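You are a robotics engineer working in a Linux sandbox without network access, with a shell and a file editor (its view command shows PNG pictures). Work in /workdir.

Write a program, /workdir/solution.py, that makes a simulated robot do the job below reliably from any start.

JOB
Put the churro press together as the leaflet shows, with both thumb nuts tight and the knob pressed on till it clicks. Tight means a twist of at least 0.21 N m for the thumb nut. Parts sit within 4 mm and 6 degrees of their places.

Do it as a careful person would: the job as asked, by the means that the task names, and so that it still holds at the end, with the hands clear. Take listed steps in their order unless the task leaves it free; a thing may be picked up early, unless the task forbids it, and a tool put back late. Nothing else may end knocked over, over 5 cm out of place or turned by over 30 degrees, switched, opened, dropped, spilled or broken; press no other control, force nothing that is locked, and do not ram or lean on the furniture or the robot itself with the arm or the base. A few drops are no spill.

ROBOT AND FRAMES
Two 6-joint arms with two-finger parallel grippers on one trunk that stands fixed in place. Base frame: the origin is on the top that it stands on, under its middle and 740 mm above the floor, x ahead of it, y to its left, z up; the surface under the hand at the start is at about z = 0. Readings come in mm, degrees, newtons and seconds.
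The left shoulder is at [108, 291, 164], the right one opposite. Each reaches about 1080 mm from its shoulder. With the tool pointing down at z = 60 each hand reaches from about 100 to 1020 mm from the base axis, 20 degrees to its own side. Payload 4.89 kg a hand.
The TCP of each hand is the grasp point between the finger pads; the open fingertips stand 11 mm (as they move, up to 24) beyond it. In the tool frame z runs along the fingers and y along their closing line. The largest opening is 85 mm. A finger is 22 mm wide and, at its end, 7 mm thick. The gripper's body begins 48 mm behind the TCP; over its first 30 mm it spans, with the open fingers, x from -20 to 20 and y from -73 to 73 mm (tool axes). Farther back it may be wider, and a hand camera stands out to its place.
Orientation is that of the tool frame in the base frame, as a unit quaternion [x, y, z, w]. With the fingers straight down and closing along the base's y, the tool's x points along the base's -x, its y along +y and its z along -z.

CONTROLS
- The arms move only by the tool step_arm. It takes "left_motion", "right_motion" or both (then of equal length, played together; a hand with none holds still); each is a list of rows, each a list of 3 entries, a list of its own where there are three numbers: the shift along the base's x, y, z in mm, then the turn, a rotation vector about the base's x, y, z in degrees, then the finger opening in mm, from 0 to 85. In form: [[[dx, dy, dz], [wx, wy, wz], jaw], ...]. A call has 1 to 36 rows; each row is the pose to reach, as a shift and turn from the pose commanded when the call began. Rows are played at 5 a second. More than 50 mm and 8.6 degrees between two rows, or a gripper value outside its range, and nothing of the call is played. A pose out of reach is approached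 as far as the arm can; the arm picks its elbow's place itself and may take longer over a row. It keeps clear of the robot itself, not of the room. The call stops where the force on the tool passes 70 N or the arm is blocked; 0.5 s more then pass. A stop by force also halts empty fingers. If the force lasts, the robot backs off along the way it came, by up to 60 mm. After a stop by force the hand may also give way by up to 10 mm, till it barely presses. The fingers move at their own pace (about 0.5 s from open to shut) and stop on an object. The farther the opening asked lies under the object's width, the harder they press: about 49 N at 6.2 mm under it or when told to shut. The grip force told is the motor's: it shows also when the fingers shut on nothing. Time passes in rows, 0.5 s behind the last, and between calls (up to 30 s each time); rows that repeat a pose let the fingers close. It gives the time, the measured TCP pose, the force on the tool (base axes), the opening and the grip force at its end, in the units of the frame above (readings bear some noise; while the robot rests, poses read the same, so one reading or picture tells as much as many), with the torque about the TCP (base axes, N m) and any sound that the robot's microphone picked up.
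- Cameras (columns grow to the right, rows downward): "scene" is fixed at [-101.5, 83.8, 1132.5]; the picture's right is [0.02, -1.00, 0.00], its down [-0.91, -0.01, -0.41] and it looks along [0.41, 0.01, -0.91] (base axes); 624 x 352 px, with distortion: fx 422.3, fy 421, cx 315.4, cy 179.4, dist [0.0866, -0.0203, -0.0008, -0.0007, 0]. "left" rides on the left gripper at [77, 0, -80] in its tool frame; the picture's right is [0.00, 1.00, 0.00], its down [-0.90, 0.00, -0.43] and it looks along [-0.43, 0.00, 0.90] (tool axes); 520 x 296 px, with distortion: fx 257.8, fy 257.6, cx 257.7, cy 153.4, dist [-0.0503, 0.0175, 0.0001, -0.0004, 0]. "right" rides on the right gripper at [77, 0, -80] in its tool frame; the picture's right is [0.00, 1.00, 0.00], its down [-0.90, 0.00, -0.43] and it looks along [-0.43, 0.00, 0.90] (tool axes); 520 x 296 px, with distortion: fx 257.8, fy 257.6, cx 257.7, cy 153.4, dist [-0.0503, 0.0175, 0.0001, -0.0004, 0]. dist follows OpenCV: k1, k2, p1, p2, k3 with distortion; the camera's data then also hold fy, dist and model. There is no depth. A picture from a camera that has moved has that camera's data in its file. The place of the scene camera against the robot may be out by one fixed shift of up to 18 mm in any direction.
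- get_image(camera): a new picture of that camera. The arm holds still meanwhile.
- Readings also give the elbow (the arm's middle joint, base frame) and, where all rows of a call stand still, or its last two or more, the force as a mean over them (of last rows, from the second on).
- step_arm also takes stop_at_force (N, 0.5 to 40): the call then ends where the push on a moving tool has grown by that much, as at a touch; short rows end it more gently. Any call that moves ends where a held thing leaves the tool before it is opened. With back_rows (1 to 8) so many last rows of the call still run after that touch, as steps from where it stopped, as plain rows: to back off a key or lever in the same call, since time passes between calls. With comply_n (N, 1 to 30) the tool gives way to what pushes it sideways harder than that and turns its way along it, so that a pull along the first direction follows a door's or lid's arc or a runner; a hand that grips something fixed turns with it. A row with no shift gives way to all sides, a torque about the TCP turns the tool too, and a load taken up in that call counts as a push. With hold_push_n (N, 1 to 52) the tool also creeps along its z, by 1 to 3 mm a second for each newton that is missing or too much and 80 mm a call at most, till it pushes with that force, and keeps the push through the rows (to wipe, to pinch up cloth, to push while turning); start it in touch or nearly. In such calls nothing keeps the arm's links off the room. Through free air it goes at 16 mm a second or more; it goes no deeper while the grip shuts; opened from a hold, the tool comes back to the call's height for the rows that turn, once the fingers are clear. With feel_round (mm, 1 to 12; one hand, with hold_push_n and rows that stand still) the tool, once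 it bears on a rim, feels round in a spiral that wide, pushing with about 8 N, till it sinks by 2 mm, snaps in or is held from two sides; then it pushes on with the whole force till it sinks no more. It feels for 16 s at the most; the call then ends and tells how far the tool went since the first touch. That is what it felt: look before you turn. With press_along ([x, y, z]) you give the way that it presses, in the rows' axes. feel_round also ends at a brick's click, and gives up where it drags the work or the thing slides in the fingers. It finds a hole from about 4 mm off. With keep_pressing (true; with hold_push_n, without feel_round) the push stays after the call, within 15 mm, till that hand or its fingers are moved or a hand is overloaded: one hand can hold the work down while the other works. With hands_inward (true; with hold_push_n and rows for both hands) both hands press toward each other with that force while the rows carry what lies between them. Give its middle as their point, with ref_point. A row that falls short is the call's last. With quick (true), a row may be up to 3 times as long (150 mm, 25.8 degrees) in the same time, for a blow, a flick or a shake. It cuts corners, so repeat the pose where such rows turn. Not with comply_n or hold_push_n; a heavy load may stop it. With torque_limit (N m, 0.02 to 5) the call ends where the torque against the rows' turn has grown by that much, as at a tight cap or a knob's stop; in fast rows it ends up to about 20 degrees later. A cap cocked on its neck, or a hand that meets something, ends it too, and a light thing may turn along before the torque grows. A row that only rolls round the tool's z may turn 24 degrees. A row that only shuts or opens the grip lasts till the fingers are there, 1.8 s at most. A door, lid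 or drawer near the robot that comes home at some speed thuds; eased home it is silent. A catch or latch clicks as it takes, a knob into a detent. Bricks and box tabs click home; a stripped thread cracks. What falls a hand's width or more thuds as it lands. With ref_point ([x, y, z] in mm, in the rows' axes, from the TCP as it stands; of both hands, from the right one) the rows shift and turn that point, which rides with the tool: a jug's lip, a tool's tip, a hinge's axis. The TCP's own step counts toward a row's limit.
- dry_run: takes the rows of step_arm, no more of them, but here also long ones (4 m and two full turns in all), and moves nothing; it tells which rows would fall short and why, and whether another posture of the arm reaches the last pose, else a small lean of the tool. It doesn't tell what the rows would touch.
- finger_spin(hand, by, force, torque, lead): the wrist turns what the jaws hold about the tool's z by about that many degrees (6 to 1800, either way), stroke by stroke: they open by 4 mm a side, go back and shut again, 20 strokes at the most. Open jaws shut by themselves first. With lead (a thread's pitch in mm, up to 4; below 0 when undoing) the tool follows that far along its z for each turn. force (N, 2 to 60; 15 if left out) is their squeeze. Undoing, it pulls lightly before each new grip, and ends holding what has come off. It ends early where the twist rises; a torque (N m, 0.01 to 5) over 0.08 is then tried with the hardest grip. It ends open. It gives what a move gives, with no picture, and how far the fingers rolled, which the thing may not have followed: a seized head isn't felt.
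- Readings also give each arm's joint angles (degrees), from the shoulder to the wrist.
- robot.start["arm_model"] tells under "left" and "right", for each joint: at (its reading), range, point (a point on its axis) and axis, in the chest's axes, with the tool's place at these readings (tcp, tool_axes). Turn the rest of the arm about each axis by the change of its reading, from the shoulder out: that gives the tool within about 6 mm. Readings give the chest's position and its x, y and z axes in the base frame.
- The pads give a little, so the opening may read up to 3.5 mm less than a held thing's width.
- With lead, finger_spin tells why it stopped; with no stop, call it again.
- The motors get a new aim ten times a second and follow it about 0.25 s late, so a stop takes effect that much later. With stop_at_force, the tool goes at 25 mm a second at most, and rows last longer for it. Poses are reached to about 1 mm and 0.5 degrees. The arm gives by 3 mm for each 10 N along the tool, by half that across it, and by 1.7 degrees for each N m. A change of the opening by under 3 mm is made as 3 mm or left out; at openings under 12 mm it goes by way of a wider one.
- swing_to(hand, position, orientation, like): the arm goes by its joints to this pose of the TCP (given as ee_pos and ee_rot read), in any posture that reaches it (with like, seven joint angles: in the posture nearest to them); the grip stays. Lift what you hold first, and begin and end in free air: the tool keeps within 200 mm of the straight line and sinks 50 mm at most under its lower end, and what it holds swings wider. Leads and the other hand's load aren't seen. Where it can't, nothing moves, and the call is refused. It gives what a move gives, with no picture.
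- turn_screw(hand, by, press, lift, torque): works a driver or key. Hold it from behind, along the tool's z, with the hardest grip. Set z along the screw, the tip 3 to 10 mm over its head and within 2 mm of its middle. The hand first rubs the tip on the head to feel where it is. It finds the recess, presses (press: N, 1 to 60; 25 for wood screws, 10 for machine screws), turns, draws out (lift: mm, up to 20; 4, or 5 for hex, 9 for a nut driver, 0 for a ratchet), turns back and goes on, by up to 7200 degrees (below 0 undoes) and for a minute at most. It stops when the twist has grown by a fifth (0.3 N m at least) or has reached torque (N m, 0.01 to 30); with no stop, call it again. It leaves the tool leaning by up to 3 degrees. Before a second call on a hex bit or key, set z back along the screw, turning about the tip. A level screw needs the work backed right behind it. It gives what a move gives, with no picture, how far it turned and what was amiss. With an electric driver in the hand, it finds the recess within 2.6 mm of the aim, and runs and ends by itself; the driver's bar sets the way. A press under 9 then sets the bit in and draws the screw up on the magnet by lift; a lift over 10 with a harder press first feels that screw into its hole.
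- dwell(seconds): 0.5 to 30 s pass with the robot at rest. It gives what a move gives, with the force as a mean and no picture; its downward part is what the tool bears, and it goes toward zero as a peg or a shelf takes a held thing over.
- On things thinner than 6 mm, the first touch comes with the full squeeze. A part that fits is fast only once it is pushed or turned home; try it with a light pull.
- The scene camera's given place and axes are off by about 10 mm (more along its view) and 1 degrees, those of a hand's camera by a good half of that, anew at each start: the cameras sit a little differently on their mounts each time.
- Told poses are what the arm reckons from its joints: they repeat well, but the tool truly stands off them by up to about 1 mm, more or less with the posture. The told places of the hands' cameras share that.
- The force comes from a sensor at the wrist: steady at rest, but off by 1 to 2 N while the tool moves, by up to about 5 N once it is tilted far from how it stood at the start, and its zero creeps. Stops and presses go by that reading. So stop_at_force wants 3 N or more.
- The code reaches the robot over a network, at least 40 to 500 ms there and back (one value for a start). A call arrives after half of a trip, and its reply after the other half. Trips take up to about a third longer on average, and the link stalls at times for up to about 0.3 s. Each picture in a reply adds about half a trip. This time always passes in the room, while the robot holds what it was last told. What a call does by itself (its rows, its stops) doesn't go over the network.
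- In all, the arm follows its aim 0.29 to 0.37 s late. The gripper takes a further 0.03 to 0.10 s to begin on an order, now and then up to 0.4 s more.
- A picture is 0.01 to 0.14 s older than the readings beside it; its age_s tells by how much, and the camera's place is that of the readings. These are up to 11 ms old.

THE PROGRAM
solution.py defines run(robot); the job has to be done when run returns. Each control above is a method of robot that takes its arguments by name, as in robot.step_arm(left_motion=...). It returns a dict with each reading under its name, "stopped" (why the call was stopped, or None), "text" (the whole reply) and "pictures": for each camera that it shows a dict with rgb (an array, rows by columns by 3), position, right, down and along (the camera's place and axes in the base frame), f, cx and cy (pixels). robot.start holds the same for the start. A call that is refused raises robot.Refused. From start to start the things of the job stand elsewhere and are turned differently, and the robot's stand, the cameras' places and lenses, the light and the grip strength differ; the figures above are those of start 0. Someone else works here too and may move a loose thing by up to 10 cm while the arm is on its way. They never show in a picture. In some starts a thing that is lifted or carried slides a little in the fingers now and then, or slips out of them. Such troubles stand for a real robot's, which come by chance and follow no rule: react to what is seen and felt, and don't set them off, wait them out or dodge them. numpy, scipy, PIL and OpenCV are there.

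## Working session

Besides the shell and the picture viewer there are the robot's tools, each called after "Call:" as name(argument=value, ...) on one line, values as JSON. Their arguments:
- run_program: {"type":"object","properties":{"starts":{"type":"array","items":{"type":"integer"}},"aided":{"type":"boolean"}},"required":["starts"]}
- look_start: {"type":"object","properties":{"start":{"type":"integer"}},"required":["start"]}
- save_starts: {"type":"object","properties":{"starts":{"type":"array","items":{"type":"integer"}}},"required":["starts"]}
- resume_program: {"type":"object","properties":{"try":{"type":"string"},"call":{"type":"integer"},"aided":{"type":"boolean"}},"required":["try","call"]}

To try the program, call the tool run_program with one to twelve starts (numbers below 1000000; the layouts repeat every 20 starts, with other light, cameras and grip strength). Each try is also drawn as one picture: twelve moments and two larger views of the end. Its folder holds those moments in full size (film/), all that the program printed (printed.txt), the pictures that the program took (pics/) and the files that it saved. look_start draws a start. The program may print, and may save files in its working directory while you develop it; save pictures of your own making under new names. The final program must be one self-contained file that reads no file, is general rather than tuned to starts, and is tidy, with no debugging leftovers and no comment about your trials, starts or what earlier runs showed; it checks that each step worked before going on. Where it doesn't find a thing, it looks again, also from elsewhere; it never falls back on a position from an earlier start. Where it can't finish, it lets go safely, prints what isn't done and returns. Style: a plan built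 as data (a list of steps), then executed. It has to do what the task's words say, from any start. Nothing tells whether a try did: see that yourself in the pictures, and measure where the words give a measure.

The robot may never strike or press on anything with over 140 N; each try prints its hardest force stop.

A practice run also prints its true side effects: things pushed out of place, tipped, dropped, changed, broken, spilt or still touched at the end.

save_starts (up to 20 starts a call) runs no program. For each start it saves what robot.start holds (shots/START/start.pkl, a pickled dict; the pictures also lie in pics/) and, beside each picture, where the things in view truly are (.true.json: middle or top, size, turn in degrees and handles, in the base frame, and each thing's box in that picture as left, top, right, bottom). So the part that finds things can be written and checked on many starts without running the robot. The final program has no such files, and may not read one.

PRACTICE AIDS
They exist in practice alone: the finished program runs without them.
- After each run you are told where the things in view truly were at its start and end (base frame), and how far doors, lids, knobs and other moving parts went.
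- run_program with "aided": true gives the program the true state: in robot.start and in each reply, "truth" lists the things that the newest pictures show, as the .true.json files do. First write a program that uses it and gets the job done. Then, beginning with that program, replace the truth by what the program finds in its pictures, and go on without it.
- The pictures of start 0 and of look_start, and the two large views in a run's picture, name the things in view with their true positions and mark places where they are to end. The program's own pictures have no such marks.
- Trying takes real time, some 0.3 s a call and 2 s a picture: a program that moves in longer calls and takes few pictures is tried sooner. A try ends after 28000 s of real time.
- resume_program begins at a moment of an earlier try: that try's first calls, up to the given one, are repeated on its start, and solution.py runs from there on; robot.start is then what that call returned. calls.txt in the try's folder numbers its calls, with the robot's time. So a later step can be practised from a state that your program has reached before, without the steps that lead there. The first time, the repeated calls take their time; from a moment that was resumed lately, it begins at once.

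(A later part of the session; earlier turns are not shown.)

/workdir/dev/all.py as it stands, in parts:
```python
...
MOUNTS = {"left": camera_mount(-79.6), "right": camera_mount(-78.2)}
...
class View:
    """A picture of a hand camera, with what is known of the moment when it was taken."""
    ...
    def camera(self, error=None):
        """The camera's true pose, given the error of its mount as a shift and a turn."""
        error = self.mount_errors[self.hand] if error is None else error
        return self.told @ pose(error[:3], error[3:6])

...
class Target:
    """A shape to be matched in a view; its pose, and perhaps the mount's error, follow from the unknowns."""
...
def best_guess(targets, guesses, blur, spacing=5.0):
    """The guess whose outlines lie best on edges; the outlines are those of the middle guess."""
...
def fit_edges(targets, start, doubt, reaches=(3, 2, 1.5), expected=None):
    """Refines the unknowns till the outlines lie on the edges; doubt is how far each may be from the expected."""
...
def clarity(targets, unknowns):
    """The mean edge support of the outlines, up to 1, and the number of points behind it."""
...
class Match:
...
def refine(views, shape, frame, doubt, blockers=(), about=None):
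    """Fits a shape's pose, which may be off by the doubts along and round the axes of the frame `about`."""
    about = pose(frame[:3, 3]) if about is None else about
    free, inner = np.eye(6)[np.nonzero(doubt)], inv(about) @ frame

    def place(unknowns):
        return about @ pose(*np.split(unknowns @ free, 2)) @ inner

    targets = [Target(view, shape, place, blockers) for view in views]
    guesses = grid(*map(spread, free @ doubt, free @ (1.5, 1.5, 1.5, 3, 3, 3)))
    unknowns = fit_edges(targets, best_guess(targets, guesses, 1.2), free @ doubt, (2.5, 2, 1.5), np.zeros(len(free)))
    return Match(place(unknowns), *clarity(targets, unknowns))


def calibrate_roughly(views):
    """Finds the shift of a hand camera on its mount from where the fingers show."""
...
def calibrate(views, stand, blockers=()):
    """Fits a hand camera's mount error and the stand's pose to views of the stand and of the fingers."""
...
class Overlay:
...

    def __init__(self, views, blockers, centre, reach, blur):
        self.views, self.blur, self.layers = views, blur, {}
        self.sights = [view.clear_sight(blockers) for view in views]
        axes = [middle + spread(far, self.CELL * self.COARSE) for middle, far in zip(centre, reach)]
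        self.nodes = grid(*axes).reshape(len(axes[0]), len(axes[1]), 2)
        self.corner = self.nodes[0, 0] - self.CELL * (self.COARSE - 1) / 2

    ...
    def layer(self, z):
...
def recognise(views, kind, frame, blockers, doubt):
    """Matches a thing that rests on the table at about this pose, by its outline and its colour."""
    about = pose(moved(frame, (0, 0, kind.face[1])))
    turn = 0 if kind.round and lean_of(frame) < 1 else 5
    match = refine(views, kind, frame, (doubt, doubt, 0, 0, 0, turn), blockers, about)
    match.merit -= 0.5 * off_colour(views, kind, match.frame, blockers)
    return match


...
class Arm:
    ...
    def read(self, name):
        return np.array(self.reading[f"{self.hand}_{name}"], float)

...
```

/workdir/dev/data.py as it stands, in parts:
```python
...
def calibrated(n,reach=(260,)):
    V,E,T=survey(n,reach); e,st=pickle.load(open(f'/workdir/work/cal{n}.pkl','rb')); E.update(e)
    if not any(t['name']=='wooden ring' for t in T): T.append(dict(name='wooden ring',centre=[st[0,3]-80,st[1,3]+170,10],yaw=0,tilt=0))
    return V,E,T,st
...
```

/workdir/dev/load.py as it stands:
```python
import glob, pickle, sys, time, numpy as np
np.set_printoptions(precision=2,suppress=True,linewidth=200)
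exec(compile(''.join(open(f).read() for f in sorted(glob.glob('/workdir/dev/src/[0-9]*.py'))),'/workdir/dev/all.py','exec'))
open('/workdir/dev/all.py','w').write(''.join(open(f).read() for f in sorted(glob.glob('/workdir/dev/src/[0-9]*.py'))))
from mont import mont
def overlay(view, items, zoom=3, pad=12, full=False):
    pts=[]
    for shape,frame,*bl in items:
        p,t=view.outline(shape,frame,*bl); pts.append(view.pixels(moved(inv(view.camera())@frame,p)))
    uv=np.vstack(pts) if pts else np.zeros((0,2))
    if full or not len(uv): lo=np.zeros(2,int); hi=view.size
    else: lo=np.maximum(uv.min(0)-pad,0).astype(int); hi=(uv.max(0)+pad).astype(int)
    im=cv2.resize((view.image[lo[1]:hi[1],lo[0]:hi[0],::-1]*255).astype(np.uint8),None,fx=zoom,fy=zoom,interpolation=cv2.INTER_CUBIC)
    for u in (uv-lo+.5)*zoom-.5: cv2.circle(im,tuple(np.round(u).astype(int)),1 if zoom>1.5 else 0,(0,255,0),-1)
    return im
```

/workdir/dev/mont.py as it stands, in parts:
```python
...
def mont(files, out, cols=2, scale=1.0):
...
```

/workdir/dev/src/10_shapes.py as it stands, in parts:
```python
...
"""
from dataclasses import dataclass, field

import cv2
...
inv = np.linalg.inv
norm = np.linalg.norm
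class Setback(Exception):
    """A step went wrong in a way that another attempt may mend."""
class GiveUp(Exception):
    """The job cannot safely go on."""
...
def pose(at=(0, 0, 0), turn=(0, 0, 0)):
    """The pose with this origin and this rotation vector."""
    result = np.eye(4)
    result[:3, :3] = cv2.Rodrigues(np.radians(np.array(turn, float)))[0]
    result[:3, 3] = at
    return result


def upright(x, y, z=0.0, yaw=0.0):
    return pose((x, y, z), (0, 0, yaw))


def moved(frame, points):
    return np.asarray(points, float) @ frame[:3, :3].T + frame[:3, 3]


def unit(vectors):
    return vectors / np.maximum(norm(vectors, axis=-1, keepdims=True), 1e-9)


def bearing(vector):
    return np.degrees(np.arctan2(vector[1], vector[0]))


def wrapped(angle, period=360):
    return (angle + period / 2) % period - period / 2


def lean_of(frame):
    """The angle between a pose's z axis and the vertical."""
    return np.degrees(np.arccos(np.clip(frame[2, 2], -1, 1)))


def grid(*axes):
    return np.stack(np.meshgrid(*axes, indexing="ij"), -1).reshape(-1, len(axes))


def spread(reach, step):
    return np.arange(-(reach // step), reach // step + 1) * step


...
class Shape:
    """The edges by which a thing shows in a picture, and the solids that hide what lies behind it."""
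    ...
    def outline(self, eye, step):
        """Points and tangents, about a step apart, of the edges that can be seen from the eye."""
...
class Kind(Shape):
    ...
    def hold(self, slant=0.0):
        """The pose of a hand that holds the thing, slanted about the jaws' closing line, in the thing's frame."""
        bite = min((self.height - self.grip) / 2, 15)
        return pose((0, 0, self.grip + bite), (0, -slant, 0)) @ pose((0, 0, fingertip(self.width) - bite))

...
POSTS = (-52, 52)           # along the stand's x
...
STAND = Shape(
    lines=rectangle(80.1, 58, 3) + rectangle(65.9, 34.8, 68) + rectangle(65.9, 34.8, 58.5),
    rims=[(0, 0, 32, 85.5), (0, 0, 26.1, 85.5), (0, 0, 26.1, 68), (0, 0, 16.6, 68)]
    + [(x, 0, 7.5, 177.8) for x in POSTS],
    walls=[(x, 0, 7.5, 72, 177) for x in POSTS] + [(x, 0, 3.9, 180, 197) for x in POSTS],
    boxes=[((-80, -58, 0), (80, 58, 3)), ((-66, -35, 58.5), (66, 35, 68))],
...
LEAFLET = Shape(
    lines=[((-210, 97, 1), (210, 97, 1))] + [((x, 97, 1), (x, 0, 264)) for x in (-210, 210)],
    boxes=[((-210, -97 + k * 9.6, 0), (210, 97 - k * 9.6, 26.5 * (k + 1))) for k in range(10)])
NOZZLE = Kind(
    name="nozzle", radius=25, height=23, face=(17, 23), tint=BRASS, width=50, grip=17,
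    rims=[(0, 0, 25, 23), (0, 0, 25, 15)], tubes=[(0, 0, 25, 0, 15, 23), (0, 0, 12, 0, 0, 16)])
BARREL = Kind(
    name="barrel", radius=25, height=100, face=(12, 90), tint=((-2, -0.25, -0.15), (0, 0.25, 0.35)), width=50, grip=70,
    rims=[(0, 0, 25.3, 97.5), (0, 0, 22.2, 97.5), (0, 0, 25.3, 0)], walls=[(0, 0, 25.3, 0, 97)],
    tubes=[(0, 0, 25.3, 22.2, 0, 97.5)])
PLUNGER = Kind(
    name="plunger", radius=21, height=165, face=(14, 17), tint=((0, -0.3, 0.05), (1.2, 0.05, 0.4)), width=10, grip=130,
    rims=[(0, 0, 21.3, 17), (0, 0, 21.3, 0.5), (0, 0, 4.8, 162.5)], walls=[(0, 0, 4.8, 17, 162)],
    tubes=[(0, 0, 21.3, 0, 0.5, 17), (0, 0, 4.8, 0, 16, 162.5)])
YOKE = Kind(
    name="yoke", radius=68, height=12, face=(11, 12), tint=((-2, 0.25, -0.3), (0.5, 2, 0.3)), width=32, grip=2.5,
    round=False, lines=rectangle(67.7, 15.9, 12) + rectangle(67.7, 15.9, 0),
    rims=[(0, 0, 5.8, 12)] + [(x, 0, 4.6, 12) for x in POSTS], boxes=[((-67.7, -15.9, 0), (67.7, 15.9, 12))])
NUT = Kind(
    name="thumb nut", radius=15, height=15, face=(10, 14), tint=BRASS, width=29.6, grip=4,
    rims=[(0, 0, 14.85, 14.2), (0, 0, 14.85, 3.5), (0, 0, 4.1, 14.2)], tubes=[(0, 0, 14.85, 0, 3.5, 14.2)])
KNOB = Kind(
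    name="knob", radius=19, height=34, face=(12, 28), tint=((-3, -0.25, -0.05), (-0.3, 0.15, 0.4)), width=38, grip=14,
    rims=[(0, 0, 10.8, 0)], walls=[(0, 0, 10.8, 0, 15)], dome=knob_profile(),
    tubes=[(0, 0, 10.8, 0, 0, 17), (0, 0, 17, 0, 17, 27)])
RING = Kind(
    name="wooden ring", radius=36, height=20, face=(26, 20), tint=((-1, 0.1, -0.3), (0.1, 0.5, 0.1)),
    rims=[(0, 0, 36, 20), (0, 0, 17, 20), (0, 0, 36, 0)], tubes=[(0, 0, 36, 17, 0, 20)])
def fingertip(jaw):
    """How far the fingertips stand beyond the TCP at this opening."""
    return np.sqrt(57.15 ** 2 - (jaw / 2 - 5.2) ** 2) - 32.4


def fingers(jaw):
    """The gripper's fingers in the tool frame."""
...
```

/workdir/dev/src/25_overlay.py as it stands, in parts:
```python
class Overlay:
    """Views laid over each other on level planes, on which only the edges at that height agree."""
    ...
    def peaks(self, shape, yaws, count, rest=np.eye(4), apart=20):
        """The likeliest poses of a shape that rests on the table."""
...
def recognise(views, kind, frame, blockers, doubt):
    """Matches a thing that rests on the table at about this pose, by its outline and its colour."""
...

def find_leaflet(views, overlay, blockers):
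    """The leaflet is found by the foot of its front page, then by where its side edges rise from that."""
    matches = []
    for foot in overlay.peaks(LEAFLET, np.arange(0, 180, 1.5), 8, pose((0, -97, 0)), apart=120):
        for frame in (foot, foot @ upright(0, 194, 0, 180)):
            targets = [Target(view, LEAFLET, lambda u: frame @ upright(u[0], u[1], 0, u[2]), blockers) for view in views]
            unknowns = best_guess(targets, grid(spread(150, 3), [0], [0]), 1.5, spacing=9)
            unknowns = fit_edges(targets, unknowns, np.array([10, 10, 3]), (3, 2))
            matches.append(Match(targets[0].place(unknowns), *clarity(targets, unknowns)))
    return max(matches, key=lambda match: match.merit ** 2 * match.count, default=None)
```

```bash
cd /workdir/dev; python - <<'EOF'
s=open('src/25_overlay.py').read()
a=s.index('def find_leaflet')
s=s[:a]+'''def find_leaflet(views, overlay, blockers):
    """Finds the leaflet by the foot of its front page, then by the side edges that rise from that."""
    sides, best, found = Shape(lines=LEAFLET.lines[1:]), 20, None
    for foot in overlay.peaks(LEAFLET, np.arange(0, 180, 1.5), 16, pose((0, -97, 0)), apart=120):
        for frame in (foot, foot @ upright(0, 194, 0, 180)):
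            on_sides, on_all = ([Target(view, shape, lambda u: frame @ upright(u[0], u[1], 0, u[2]), blockers)
                                 for view in views] for shape in (sides, LEAFLET))
            unknowns = best_guess(on_sides, grid(spread(180, 3), [0], spread(1, 1)), 1.5, spacing=9)
            unknowns = fit_edges(on_all, unknowns, np.array([10, 10, 3]), (3, 2))
            score = np.prod(clarity(on_sides, unknowns)) * clarity(on_all, unknowns)[0] ** 2
            if score > best:
                best, found = score, on_all[0].place(unknowns)
    return found
'''
open('src/25_overlay.py','w').write(s)
EOF
cat > t9.py <<'EOF'
from data import *
src=open('src/25_overlay.py').read(); exec(src[src.index('def find_leaflet'):].replace("            if score > best:","            LOG.append(round(score))\n            if score > best:"))
for n in map(int,sys.argv[1:]):
    V,E,T,s=calibrated(n); t0=time.time(); LOG=[]
    O=Overlay(V,[(STAND,s)],(250,0),(520,760),1.2)
    f=find_leaflet(V,O,[(STAND,s)])
    t=[t for t in T if t['name']=='leaflet']
    print(n,f is not None and np.r_[f[:2,3],bearing(f[:,0])-180],t and (t[0]['centre'][:2],t[0]['yaw']),sorted(LOG)[::-1][:5],round(time.time()-t0),flush=True)
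EOF
export OMP_NUM_THREADS=1; (python t9.py 0 1 2 3 4 5 6 7 8 9 > /tmp/a.txt 2>&1 &  python t9.py 10 11 12 13 14 15 16 17 18 19 > /tmp/b.txt 2>&1; wait); cat /tmp/a.txt /tmp/b.txt | tr -s ' ' | cut -c1-150
```

```text
0 [548.17 26.93 -91.97] ([546.0, 27.0], -92.0) [99, 9, 5, 5, 4] 6
1 [663.29 139.99 -85.81] ([659.0, 141.0], -86.0) [50, 6, 4, 3, 2] 5
2 [631.27 90.13 -85.93] ([630.0, 90.0], -86.0) [60, 5, 4, 4, 3] 5
3 [ 670.76 -123.05 -88.74] ([668.0, -124.0], -89.0) [70, 8, 4, 4, 3] 5
4 [667.14 0.81 -91.7 ] ([664.0, 0.0], -92.0) [74, 31, 5, 4, 4] 6
5 [644.91 101.84 -94.75] ([643.0, 100.0], -95.0) [67, 5, 4, 4, 3] 5
6 [591.01 93.09 -90.42] ([590.0, 87.0], -90.0) [37, 12, 9, 5, 4] 5
7 [612.84 196.14 -87.25] ([610.0, 195.0], -87.0) [77, 6, 4, 3, 3] 6
8 [553.05 123.48 -90.05] ([550.0, 123.0], -90.0) [68, 10, 8, 6, 5] 5
9 [589.33 42.67 -87.45] ([589.0, 44.0], -87.0) [75, 6, 5, 4, 3] 6
10 [671.92 44.51 -90.97] ([668.0, 43.0], -91.0) [39, 13, 8, 8, 7] 6
11 [568.56 186.92 -92.62] ([567.0, 191.0], -93.0) [38, 4, 4, 3, 2] 5
12 [671.54 18.13 -92. ] ([670.0, 17.0], -92.0) [61, 8, 6, 4, 2] 6
13 [555.72 173.73 -90.16] ([555.0, 177.0], -90.0) [57, 18, 7, 5, 3] 5
14 [665.52 169.8 -86.01] ([663.0, 170.0], -86.0) [57, 4, 3, 3, 3] 5
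15 [630.51 -48.5 -88.14] ([628.0, -47.0], -88.0) [38, 9, 5, 4, 4] 6
16 False [] [3, 2, 1, 1, 1] 6
17 [586.01 -54. -90.78] ([584.0, -54.0], -91.0) [84, 7, 4, 4, 3] 5
18 [581.45 -60.31 -97.77] ([580.0, -60.0], -98.0) [80, 10, 5, 4, 3] 6
19 [550.78 -40.23 -89.77] ([549.0, -40.0], -90.0) [100, 9, 8, 6, 5] 5
```

```bash
cd /workdir/dev; grep -h -o '"name": "leaflet"[^}]*' ../shots/16/pics/*.true.json | head -2; cat > t7.py <<'EOF'
from data import *
V,E,T,s=calibrated(16)
O=Overlay(V,[(STAND,s)],(250,0),(520,760),1.2)
for f in O.peaks(LEAFLET, np.arange(0, 180, 1.5), 24, pose((0, -97, 0)), apart=120): print(np.r_[moved(f,(0,97,0))[:2],bearing(f[:,0])].round(),end=' ')
L=O.layer(0); im=np.clip(abs(L)*255,0,255).astype(np.uint8)[::-1,::-1]
m=refine(V,LEAFLET,upright(-175,-10,0,-90),(24,90,0,0,0,6)); print(m.frame[:2,3],bearing(m.frame[:,0]),m.merit,m.count)
vs=sorted(V,key=lambda v:-len(v.outline(LEAFLET,m.frame)[0]))[:4]
mont([cv2.resize(np.dstack([im]*3),None,fx=.65,fy=.56)]+[overlay(v,[(LEAFLET,m.frame)],zoom=1,full=True) for v in vs],'/workdir/work/m.png',3,1)
EOF
python t7.py
```

```text
[ 335. -589.    0.] [ 569. -353.   90.] [357. 691.   0.] [229. 305.  90.] [-63.  69.  34.] [ 225. -373.   90.] [ 77. -55.  88.] [203. -79.  92.] [399. 199.  90.] [ 397. -369.   90.] [-139.  359.  158.] [ 769. -441.    0.] [747. -31.  90.] [-176.03   73.68] -89.99942505008502 0.7483563824900917 111
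```

View /workdir/work/m.png

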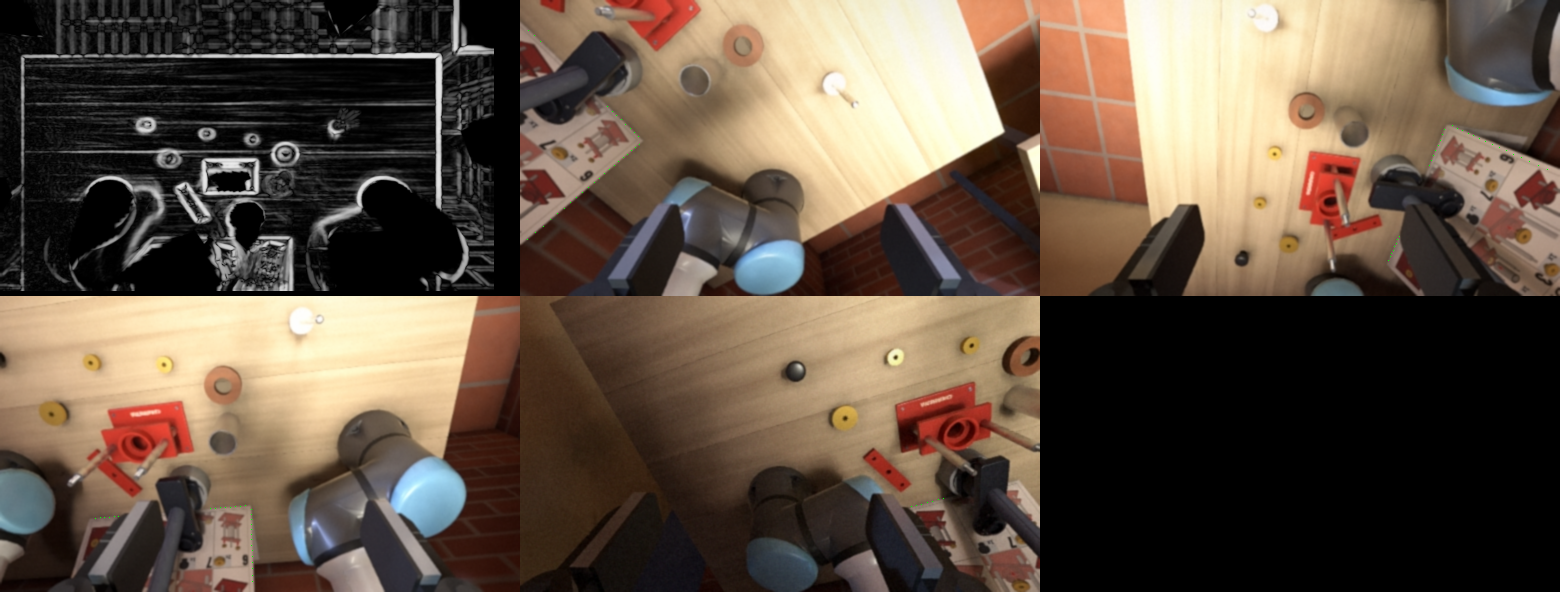

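```bash
cd /workdir/dev; python - <<'EOF'
s=open('src/25_overlay.py').read()
s=s.replace("def find_leaflet(views, overlay, blockers):","def find_leaflet(views, overlay, stand):")
s=s.replace("sides, best, found = Shape(lines=LEAFLET.lines[1:]), 20, None\n    for foot in overlay.peaks(LEAFLET, np.arange(0, 180, 1.5), 16, pose((0, -97, 0)), apart=120):","sides, blockers, best, found = Shape(lines=LEAFLET.lines[1:]), [(STAND, stand)], 15, None\n    for foot in overlay.peaks(LEAFLET, bearing(stand[:, 0]) + spread(21, 1.5), 20, pose((0, -97, 0)), apart=60):")
open('src/25_overlay.py','w').write(s)
EOF
sed -i 's/find_leaflet(V,O,\[(STAND,s)\])/find_leaflet(V,O,s)/' t9.py
export OMP_NUM_THREADS=1; (python t9.py 0 1 6 10 > /tmp/a.txt 2>&1 &  python t9.py 11 15 16 > /tmp/b.txt 2>&1; wait); cat /tmp/a.txt /tmp/b.txt | tr -s ' ' | cut -c1-150
cat > t7.py <<'EOF'
from data import *
V,E,T,s=calibrated(17,(260,460)); t=[t for t in T if 'nozzle' in t['name']][0]; print(t); print([t for t in T if 'ring' in t['name']])
V=V[5:10]+V[15:]
V,E,T,s=calibrated(17)
O=Overlay(V,[(STAND,s)],(250,0),(520,760),1.2)
for f in O.peaks(NOZZLE,[0],4):
    m=recognise(V,NOZZLE,f,[(STAND,s)],2.9); print(f[:2,3],m.frame[:3,3],m.merit,m.count)
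    m=refine(V,NOZZLE,m.frame,(2.9,2.9,2.9,20,20,0),[(STAND,s)],pose(moved(m.frame,(0,0,19)))); print('   ',m.frame[:3,3],m.frame[:3,2],lean_of(m.frame),m.merit)
EOF
python t7.py
```

```text
0 [548.17 26.93 -91.97] ([546.0, 27.0], -92.0) [99, 10, 9, 6, 5] 6
1 [663.29 140.01 -85.81] ([659.0, 141.0], -86.0) [50, 11, 6, 4, 4] 6
6 [590.94 98.24 -90.43] ([590.0, 87.0], -90.0) [34, 9, 5, 4, 4] 5
10 [671.92 44.41 -90.96] ([668.0, 43.0], -91.0) [39, 9, 7, 6, 5] 5
11 [568.55 187.03 -92.63] ([567.0, 191.0], -93.0) [38, 7, 4, 4, 3] 5
15 [630.51 -49.47 -88.15] ([628.0, -47.0], -88.0) [38, 7, 6, 5, 4] 6
16 [-176.14 73.59 -269.98] [] [32, 6, 3, 3, 2] 6
{'name': 'star nozzle', 'centre': [239.0, 149.0, 14.0], 'size': [50.0, 50.0, 23.0], 'yaw': -7.0, 'tilt': 16, 'foot_top_z': [-6.0, 34.0]}
[{'name': 'wooden ring', 'centre': [192.0, 136.0, 10.0], 'size': [72.0, 72.0, 20.0], 'yaw': -61.0, 'tilt': 0, 'foot_top_z': [0.0, 20.0]}]
[ 459. -355.] [ 463.83 -355.89    0.  ] 0.5059163263388533 180
    [ 452.48 -360.78    1.35] [0.5  0.22 0.84] 33.200812608620744 0.7258307560814111
[427.  63.] [430.77  60.     0.  ] 0.4276319554060094 197
    [432.04  53.56   2.68] [-0.08  0.33  0.94] 20.13244354685642 0.5135494399605322
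[241. 149.] [241.11 149.39   0.  ] 0.723416877349442 200
    [236.25 147.13   1.27] [0.23 0.11 0.97] 14.776179606698333 0.7285242000531238
[195. 127.] [198.01 127.47   0.  ] 0.4231075728131124 234
    [202.84 127.89   0.27] [-0.2   0.    0.98] 11.264387767116776 0.4196900530402256
```

```bash
cd /workdir/dev; cat > src/30_arms.py <<'EOF'


# ---------------------------------------------------------------- arms

FLIP = pose(turn=(0, 180, 0))       # from a hand's frame (z up, camera behind its x) to its tool frame
UPPER_ARM, FOREARM, WRIST_OFFSET, WRIST_LINK, TOOL_LENGTH = 425, 392, 134, 100, 242
MAST = Shape(tubes=[(0, 0, 50, 0, 0, 140), (-55, 0, 35, 0, 0, 1200)])


def hand_pose(spot):
    """A spot is (x, y, z, yaw, pitch, roll) of the TCP; with no pitch and roll the fingers point down."""
    return upright(*spot[:4]) @ pose(turn=(0, -spot[4], 0)) @ pose(turn=(spot[5], 0, 0))


def spot_of(frame, near_yaw):
    yaw, dip, roll = bearing(frame[:, 0]), np.arcsin(frame[2, 0]), np.arctan2(frame[2, 1], frame[2, 2])
    return np.r_[frame[:3, 3], near_yaw + wrapped(yaw - near_yaw), np.degrees([dip, roll])]


def raised(spot, by):
    return spot + (0, 0, by, 0, 0, 0)


def at_height(spot, z):
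    return raised(spot, z - spot[2])


@cache
def gripper_balls(jaw):
    """Balls (x, y, z, radius) in the hand's frame that cover the gripper and its camera."""
    tip, half = -fingertip(jaw), jaw / 2
    balls = [(0, 0, 122, 39), (-83, 0, 92, 21), (-55, 0, 108, 11), (42, 0, 94, 17), (42, 0, 112, 17)]
    for side in (-1, 1):
        balls += [(x, side * (half + 3.5), tip + z, 4.5) for x in (-7, 0, 7) for z in (4, 12, 22, 32)]
        balls += [(x, side * (half + 9), tip + z, 6) for x in (-4, 4) for z in (18, 30)]
        balls += [(x, side * y, z, 11) for x in (-6, 6) for y, z in
                  ((half + 6, tip + 48), (half + 18, tip + 48), (half / 2 + 36, tip + 70), (55, tip + 93))]
        balls += [(0, side * y, z, 20) for y, z in ((12, 68), (22, 84))]
    return np.array(balls, float)


def laden_balls(kind, grip):
    """The same with a thing in the jaws; grip is the thing's pose in the hand's frame."""
    points = np.vstack([kind.outline(np.array(eye), 12)[0] for eye in ((500, 0, 900), (-500, 0, -900))])
    return np.vstack([gripper_balls(kind.width), np.c_[moved(grip, points), np.zeros(len(points))]])


def placed(spot, balls):
    return np.c_[moved(hand_pose(spot), balls[:, :3]), balls[:, 3]]


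def chain(start, end, radius):
    count = int(norm(end - start) / (0.8 * radius)) + 2
    return np.c_[np.linspace(start, end, count), np.full(count, radius)]


def gap_between(balls, others):
    return (cdist(balls[:, :3], others[:, :3]) - balls[:, 3:] - others[:, 3]).min()


def through(spots, stride=40.0):
    """The spots, a stride apart at most, on straight lines from the first of the given ones through the rest."""
    path = []
    for start, end in zip(spots, spots[1:]):
        count = int(np.ceil(max(1, norm((end - start)[:3]) / stride, abs(end - start)[3:].sum() / 8)))
        path += list(np.linspace(start, end, count + 1)[1:])
    return path


class Arm:
    """One arm: where its links stand at a spot, and the calls that move it."""

    def __init__(self, robot, hand):
        self.robot, self.hand, self.reading = robot, hand, robot.start
        self.side = 1 if hand == "left" else -1
        self.base = np.add(robot.start["chest position"], robot.start["arm_model"][hand]["point"][0])
        self.jaw = min(85.0, self.width())
        self.spot = self.spot_for(self.measured())
        self.settled = False                # whether a picture's data have confirmed the spot
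        self.stand = None                   # the stand's pose as this arm reckons it, once it has looked closely
        self.load = self.grip = None        # the thing in the jaws, and its pose in the hand's frame

    def read(self, name):
        return np.array(self.reading[f"{self.hand}_{name}"], float)

    def width(self):
        return float(self.read("grip_width"))

    def measured(self):
        return pose(self.read("ee_pos"), Rotation.from_quat(self.read("ee_rot")).as_rotvec(degrees=True)) @ FLIP

    def balls(self):
        return laden_balls(self.load.kind, self.grip) if self.load else gripper_balls(self.jaw)

    def heading(self, frame):
        """The direction of the arm's plane with the hand at this pose."""
        reach = (moved(frame, (0, 0, TOOL_LENGTH)) - self.base)[:2]
        return bearing(reach) + self.side * np.degrees(np.arcsin(min(1.0, WRIST_OFFSET / norm(reach))))

    def spot_for(self, frame):
        return spot_of(frame, self.heading(frame))

    def polar(self, spot):
        """A spot as (heading, the wrist's reach, z, yaw from the heading, pitch, roll)."""
        frame = hand_pose(spot)
        heading = self.heading(frame)
        reach = (moved(frame, (0, 0, TOOL_LENGTH)) - self.base) @ upright(0, 0, 0, heading)[:3, 0]
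        return np.r_[heading, reach, spot[2], spot[3] - heading, spot[4:]]

    def cartesian(self, polar):
        heading, reach, z, yaw = polar[:4]
        spot = np.r_[moved(upright(*self.base, heading), (reach, -self.side * WRIST_OFFSET, 0))[:2], z, heading + yaw, polar[4:]]
        spot[:2] -= TOOL_LENGTH * hand_pose(spot)[:2, 2]
        return spot

    def sweep(self, polars):
        """The spots on a way through these polar places, which swings round the arm's base."""
        path = [self.cartesian(polars[0])]
        for start, end in zip(polars, polars[1:]):
            turn, reach, rise, yaw, pitch, roll = end - start
            length = norm((np.radians(turn) * (max(start[1], end[1]) + 60), reach, rise)) + 4.3 * abs(pitch)
            count = int(np.ceil(max(1, length / 38, (abs(turn + yaw) + abs(pitch) + abs(roll)) / 7.9)))
            path += [self.cartesian(polar) for polar in np.linspace(start, end, count + 1)[1:]]
        return path

    def links(self, spot):
        """Per link from the foot to the gripper, balls that cover it; None where the arm can't take the spot."""
        frame = hand_pose(spot)
        wrist, heading = moved(frame, (0, 0, TOOL_LENGTH)), self.heading(frame)
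        ahead, up = upright(0, 0, 0, heading)[:3, 0], np.array([0, 0, 1.0])
        inward = self.side * np.array([ahead[1], -ahead[0], 0])
        knuckle = wrist - WRIST_LINK * self.side * unit(np.cross(frame[:3, 2], inward))
        reach = knuckle - WRIST_OFFSET * inward - self.base
        span = norm(reach)
        if abs(spot[3] - heading) > 168 or reach @ ahead < 40 or not 135 < span < UPPER_ARM + FOREARM - 12:
            return None
        rise = np.arctan2(reach[2], reach @ ahead) + np.arccos(
            (UPPER_ARM ** 2 + span ** 2 - FOREARM ** 2) / (2 * UPPER_ARM * span))
        elbow = self.base + UPPER_ARM * (np.cos(rise) * ahead + np.sin(rise) * up)
        return [chain(self.base * (1, 1, 0), self.base, 66), chain(self.base, self.base + 150 * inward, 62),
                chain(self.base + 138 * inward, elbow + 138 * inward, 50),
                chain(elbow + 150 * inward, elbow + 10 * inward, 62), chain(elbow, self.base + reach, 44),
                chain(self.base + reach, knuckle, 46), chain(knuckle, wrist, 46),
                chain(wrist, moved(frame, (0, 0, 150)), 44)]

    def body(self, spot, hand_balls):
        return np.vstack([*(self.links(spot) or ()), placed(spot, hand_balls)])

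    def play(self, path, jaw=None, **stop_at):
        """Runs through the spots, a row each; tells whether the stop that was asked for came."""
        self.jaw = self.jaw if jaw is None else float(jaw)
        for first in range(0, len(path), 36):
            start, back = self.spot, hand_pose(self.spot)[:3, :3].T
            rows = [[(spot[:3] - start[:3]).tolist(),
                     Rotation.from_matrix(hand_pose(spot)[:3, :3] @ back).as_rotvec(degrees=True).tolist(), self.jaw]
                    for spot in path[first:first + 36]]
            self.reading = self.robot.step_arm(**{f"{self.hand}_motion": rows}, **stop_at)
            self.spot = path[first + len(rows) - 1].copy()
            stop, short = self.reading["stopped"] or "", "out of reach" in self.reading["text"]
            if "row's line" in stop and np.allclose(at_height(self.spot, start[2]), start):
                self.spot[2] = self.measured()[2, 3]
            elif stop or short:
                self.spot, self.settled = self.spot_for(self.measured()), False
            if self.load and abs(self.width() - self.load.kind.width) > 4:
                raise Setback(f"the {self.load.kind.name} slipped out of the fingers")
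            if short or stop and "asked" not in stop:
                raise Setback(f"the {self.hand} arm " + (stop or "fell short"))
            if stop:
                return True
        return False

    def feel_to(self, spot, force=6.0, stride=5.0):
        """Goes slowly to the spot; tells whether it touched something first."""
        return self.play(through([self.spot, spot], stride), stop_at_force=force)

    def set_jaw(self, jaw):
        self.play([self.spot] * 2, jaw)
EOF
cat > src/40_cell.py <<'EOF'


# ---------------------------------------------------------------- the work cell: what stands where, and ways round it

WALLS = Shape(boxes=[((side * 1310 - 500, -2000, 0), (side * 1310 + 500, 2000, 2000)) for side in (-1, 1)])
BACK_WALL = Shape(boxes=[((-2000, 435, 0), (2000, 2000, 2000))])
LOOK_HEIGHT = 235       # of the TCP: the fingers stay over all loose parts
CEILING = 480


@dataclass(eq=False)
class Thing:
    kind: Shape
    frame: np.ndarray = None        # None while it is held or missing
    last_seen: np.ndarray = None    # where to look first when it is missing
    fixed: bool = False             # part of the press or of the room


class Cell:
    """Keeps track of the things and the arms, and moves the arms clear of them and of each other."""

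    def __init__(self, robot):
        self.robot = robot
        self.arms = [Arm(robot, hand) for hand in MOUNTS]
        self.mount_errors = {hand: np.zeros(6) for hand in MOUNTS}
        self.stand, self.leaflet = Thing(STAND, fixed=True), Thing(LEAFLET)
        self.parts = [Thing(kind) for kind in (NOZZLE, BARREL, PLUNGER, YOKE, NUT, NUT, KNOB)]
        self.things = [self.stand, self.leaflet, Thing(RING), *self.parts]
        self.room = [(MAST, np.eye(4))]

    def other(self, arm):
        return self.arms[arm is self.arms[0]]

    def solids(self, ignoring=()):
        return [(thing.kind, thing.frame) for thing in self.things if thing.frame is not None and thing not in ignoring]

    def clearance(self, arm, spot, hand_balls, ignoring=()):
        """The gap between the arm and the things; -inf where it can't be or meets the table, the room or itself."""
        links, hand = arm.links(spot), placed(spot, hand_balls)
        if links is None or (hand[:, 2] - hand[:, 3]).min() < 0:
            return -np.inf
        balls = np.vstack([*links[1:], hand])
        slack = np.where(np.arange(len(balls)) < len(balls) - len(hand), 8, 0)
        firm = min(gap_between(hand, np.vstack(links[:5])), gap_between(np.vstack(links[6:]), np.vstack(links[:3])),
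                   *((shape.gaps(moved(inv(frame), balls[:, :3])) - balls[:, 3]).min() for shape, frame in self.room))
        if firm < 6:
            return -np.inf
        return min(firm + 15, 60, *((shape.gaps(moved(inv(frame), balls[:, :3])) - balls[:, 3] - slack).min()
                                    for shape, frame in self.solids(ignoring)))

    def route(self, arm, start, goal, hand_balls, ignoring=(), avoid=None):
        """The lowest clear way from over the start to over the goal, or None; avoid is the other arm's body."""
        def lifted(spot, height):
            while height > spot[2] and arm.links(at_height(spot, height)) is None:
                height -= 15
            return at_height(spot, max(height, spot[2]))

        def gap(spot):
            if avoid is not None and gap_between(arm.body(spot, hand_balls), avoid) < least_apart:
                return -np.inf
            return self.clearance(arm, spot, hand_balls, ignoring)

        least_apart = 0 if avoid is None else min(30, gap_between(arm.body(start, hand_balls), avoid) - 3)
        heights = np.arange(min(start[2], goal[2]), max(CEILING, start[2], goal[2]) + 1, 25)
        ends = [(lifted(start, height), lifted(goal, height)) for height in heights]
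        gaps = [min(map(gap, pair)) for pair in ends]
        margin = min(20, max(gaps) - 1)
        for height, pair, end_gap in zip(heights, ends, gaps):
            first, last = map(arm.polar, pair)
            for reach in (None, 300, 480) if end_gap >= margin > 2 else ():
                middle = [np.r_[(first[0] + last[0]) / 2, reach, height, (first + last)[3:] / 2]] if reach else []
                path = arm.sweep([first, *middle, last])
                if all(gap(spot) >= margin for spot in path[1:-1]):
                    return through([start, *path])
        return None

    def parking(self, arm, spots, hand_balls):
        """The way, empty if need be, by which the other arm gets clear of these spots; None if there is none."""
        other = self.other(arm)
        swept = np.vstack([arm.body(spot, hand_balls) for spot in spots])
        here, now = other.polar(other.spot), gap_between(other.body(other.spot, other.balls()), swept)
        if now > 45:
            return []
        places = []
        for turn, reach, z in grid(spread(105, 15), (180, 300, 430, 580), (360, 500)):
            spot = other.cartesian(np.r_[here[0] + turn, reach, z, np.clip(here[3], -150, 150), 0, 0])
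            if self.clearance(other, spot, other.balls()) > 20:
                apart = gap_between(other.body(spot, other.balls()), swept)
                if apart > max(22, now + 5):
                    places.append((abs(turn) / 5 - min(apart, 100), spot))
        for _, spot in sorted(places, key=lambda place: place[0])[:12]:
            path = self.route(other, other.spot, spot, other.balls(), avoid=arm.body(arm.spot, arm.balls()))
            if path:
                return path + through([path[-1], spot])
        return [] if now > 22 else None

    def travel(self, arm, goal, onward=()):
        """Moves the arm to the goal, with the other one out of the way, also of the spots that come next."""
        path = self.route(arm, arm.spot, goal, arm.balls())
        parking = path and self.parking(arm, [*path, *through([path[-1], goal]), *onward], arm.balls())
        if parking is None:
            raise Setback(f"the {arm.hand} arm has no clear way")
        self.other(arm).play(parking)
        arm.play(path)
        if path[-1][2] > goal[2] + 0.1 and arm.feel_to(goal):
            raise Setback(f"the {arm.hand} hand touched something on its way down")

    def back_off(self, arm):
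        """Raises the hand slowly till it is clear of everything."""
        spot = raised(arm.spot, 35)
        while (spot[2] < 420 and self.clearance(arm, spot, arm.balls()) < 12
               and arm.links(raised(spot, 10)) is not None):
            spot = raised(spot, 10)
        if arm.feel_to(spot, force=12):
            raise Setback(f"the {arm.hand} hand caught on something as it rose")

    # ------------------------------------------------------------ looking

    def look(self, arm):
        """Takes a picture; its camera data tell the hand's pose more finely than the readings do."""
        picture = self.robot.get_image(camera=arm.hand)["pictures"][arm.hand]
        other = self.other(arm)
        balls = np.vstack([*(arm.links(arm.spot) or ()), other.body(other.spot, other.balls())])
        view = View(picture, arm.hand, arm.width(), self.mount_errors, Shape(tubes=MAST.tubes, balls=balls))
        arm.spot = arm.spot + (spot_of(view.tool @ FLIP, arm.spot[3]) - arm.spot) * (0.4 if arm.settled else 1)
        arm.settled = True
        return view

    def look_from(self, arm, spots):
        """Pictures from those of the spots that the arm can get to."""
        views = []
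        for spot in spots:
            with suppress(Setback):
                self.travel(arm, spot)
                views.append(self.look(arm))
        return views

    @staticmethod
    def aimed(arm, point, distance, yaw, pitch):
        """The spot from which the camera looks at the point; the yaw counts from the arm's heading."""
        frame = hand_pose((0, 0, 0, arm.heading(pose(point)) + yaw, pitch, 0))
        frame[:3, 3] = point - moved(frame @ FLIP @ MOUNTS[arm.hand], (0, 0, distance))
        return arm.spot_for(frame)

    def lookouts(self, near):
        """Batches of pictures: of the given place first, then all round from more and more places."""
        for arm in sorted(self.arms, key=lambda arm: norm(arm.spot[:2] - near[:2])) if near is not None else ():
            yield self.look_from(arm, [self.aimed(arm, near * (1, 1, 0), 420, yaw, 0) for yaw in (-70, 0, 70)])
        headings = [arm.polar(arm.spot)[0] for arm in self.arms]
        for reach, heading in ((260, None), (460, None), (400, -30), (400, 25), (300, -60)):
            views = []
            for arm, present in zip(self.arms, headings):
                place = (present if heading is None else arm.side * heading, reach, 440)
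                yaws = spread(150, 75) * (1 if arm.polar(arm.spot)[3] < 0 else -1)
                views += self.look_from(arm, [arm.cartesian(np.r_[place, yaw, 0, 0]) for yaw in yaws])
            yield views

    def search(self, wanted, near=None):
        """Looks till the wanted things are found or no place to look from is left."""
        views = []
        for batch in self.lookouts(near):
            views += batch
            if batch and self.stand.frame is None:
                self.find_stand(views)
            if batch and self.stand.frame is not None:
                self.find_things(views)
            if all(thing.frame is not None for thing in wanted):
                return

    def find_stand(self, views):
        """Finds the stand, and by it and the fingers how the cameras sit on their mounts."""
        by_hand = {view.hand: [other for other in views if other.hand == view.hand] for view in views}
        for own in by_hand.values():
            calibrate_roughly(own[:5])
        for frame in Overlay(views, [], 2.0).peaks(STAND, np.arange(0, 180, 5), 4):
            fits = {hand: calibrate(own, frame) for hand, own in by_hand.items()}
            fits = {hand: fit for hand, fit in fits.items() if fit[1].merit > 0.48 and fit[1].count > 250}
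            if fits:
                self.mount_errors.update({hand: error for hand, (error, _) in fits.items()})
                self.stand.frame = max((match for _, match in fits.values()), key=lambda match: match.count).frame
                self.room.append((WALLS, self.stand.frame))
                return

    def find_things(self, views):
        """Finds what is missing; the clearest matches claim their places first."""
        if self.leaflet.frame is None:
            self.leaflet.frame = find_leaflet(views, Overlay(views, self.solids(), 1.2), self.stand.frame)
            if self.leaflet.frame is not None:
                behind = moved(inv(self.stand.frame), self.leaflet.frame[:3, 3])[1] > 0
                self.room.append((BACK_WALL, self.stand.frame @ upright(0, 0, 0, 0 if behind else 180)))
        held = [arm.load for arm in self.arms]
        missing = [thing for thing in self.things[2:] if thing.frame is None and thing not in held]
        solids = self.solids()
        overlay = Overlay(views, solids, 1.2)
        sightings = [(recognise(views, kind, frame, solids, 2.9), kind) for kind in {thing.kind: 0 for thing in missing}
                     for frame in overlay.peaks(kind, [0] if kind.round else np.arange(0, 180, 4), 6)]
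        for match, kind in sorted(sightings, key=lambda sighting: -sighting[0].merit):
            thing = next((thing for thing in missing if thing.kind is kind and thing.frame is None), None)
            taken = any(shape.gaps(moved(inv(frame), [kind.middle(match.frame)]) * (1, 1, 0) + (0, 0, 2))[0] < 8
                        for shape, frame in self.solids())
            if thing and not taken and match.merit > 0.4 and match.count > 15:
                thing.frame = match.frame

    def survey(self):
        """The first look round. The arms draw back without swinging, as their shoulders might meet a tall part."""
        for arm in self.arms:
            start = arm.polar(raised(arm.spot, 50))
            arm.play(through([arm.spot, *arm.sweep([start, np.r_[start[0], 260, 440, start[3], 0, 0]])]), 85)
        self.search(self.parts)
        if self.stand.frame is None:
            raise GiveUp("the press's stand was not found")

    def calibrate_closely(self, arm):
        """Looks at the stand from all round, for the accuracy that setting parts into it takes."""
        point, views = moved(self.stand.frame, (0, 0, 90)), []
        distance = 265 if self.parts[2].frame is None or not self.parts[2].fixed else 310
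        for looks in (((-100, 0), (-20, -20), (30, 10), (110, -10), (0, 0)), ((60, 0), (-60, 10), (150, 0), (-140, 0))):
            views += self.look_from(arm, [self.aimed(arm, point, distance, *look) for look in looks])
            if len(views) > 3:
                error, match = calibrate(views, self.stand.frame, self.solids([self.stand]))
                if match.merit > 0.45:
                    self.mount_errors[arm.hand], arm.stand = error, match.frame
                    return
        raise Setback(f"the {arm.hand} camera gave no clear picture of the stand")
EOF
python - <<'EOF'
s=open('src/10_shapes.py').read()
s=s.replace("from dataclasses import dataclass, field\n","from contextlib import suppress\nfrom dataclasses import dataclass, field\nfrom functools import cache\nfrom itertools import islice, product\n")
open('src/10_shapes.py','w').write(s)
s=open('src/25_overlay.py').read()
s=s.replace('''    def __init__(self, views, blockers, centre, reach, blur):
''','''    def __init__(self, views, blockers, blur):
''').replace("axes = [middle + spread(far, self.CELL * self.COARSE) for middle, far in zip(centre, reach)]","axes = [np.arange(*span, self.CELL * self.COARSE) for span in ((-270, 780), (-800, 800))]")
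s=s.replace("0.5 * off_colour","0.6 * off_colour")
open('src/25_overlay.py','w').write(s)
s=open('src/20_vision.py').read()
s=s.replace("guesses = grid(*map(spread, free @ doubt, free @ (1.5, 1.5, 1.5, 3, 3, 3)))","guesses = grid(*(spread(reach, 1.5) for reach in free @ doubt))")
open('src/20_vision.py','w').write(s)
EOF
cat > src/50_job.py <<'EOF'


# ---------------------------------------------------------------- the job

@dataclass
class Step:
    """One part to be set onto the press. Heights are those of the part's foot."""
    words: str
    kind: Kind
    along: float            # its place on the line of the posts
    hover: float            # for the last look
    catches: tuple          # where it may catch on its way down; on the last it is meant to bear
    seat: float             # where it ends
    turns: tuple            # the yaws from the line of the posts at which the hand fits in
    fasten: callable = None
    swing: float = 0        # how far the hand turns either way to fasten it

    def frame(self, stand, z, turn=0.0):
        return stand @ upright(self.along, 0, z, turn)


@dataclass
class Errand:
    """How to take a thing and where to bring it."""
    arm: Arm
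    turn: float             # of the hand round the thing
    slant: float
    goal: np.ndarray        # the thing's pose at the end
    parking: list           # the other arm's way out

    def grasp(self, thing):
        return self.arm.spot_for(thing.frame @ upright(0, 0, 0, self.turn) @ thing.kind.hold(self.slant))


def wide_jaw(kind):
    return min(85, kind.width + 24)


def firm_jaw(kind):
    return max(0, kind.width - 9) if kind.width > 20 else 0


class Job(Cell):
    """Picks parts up, sets them onto the press and fastens them."""

    def __init__(self, robot):
        super().__init__(robot)
        self.failed = []        # (thing, arm, yaw) of grasps that came to nothing

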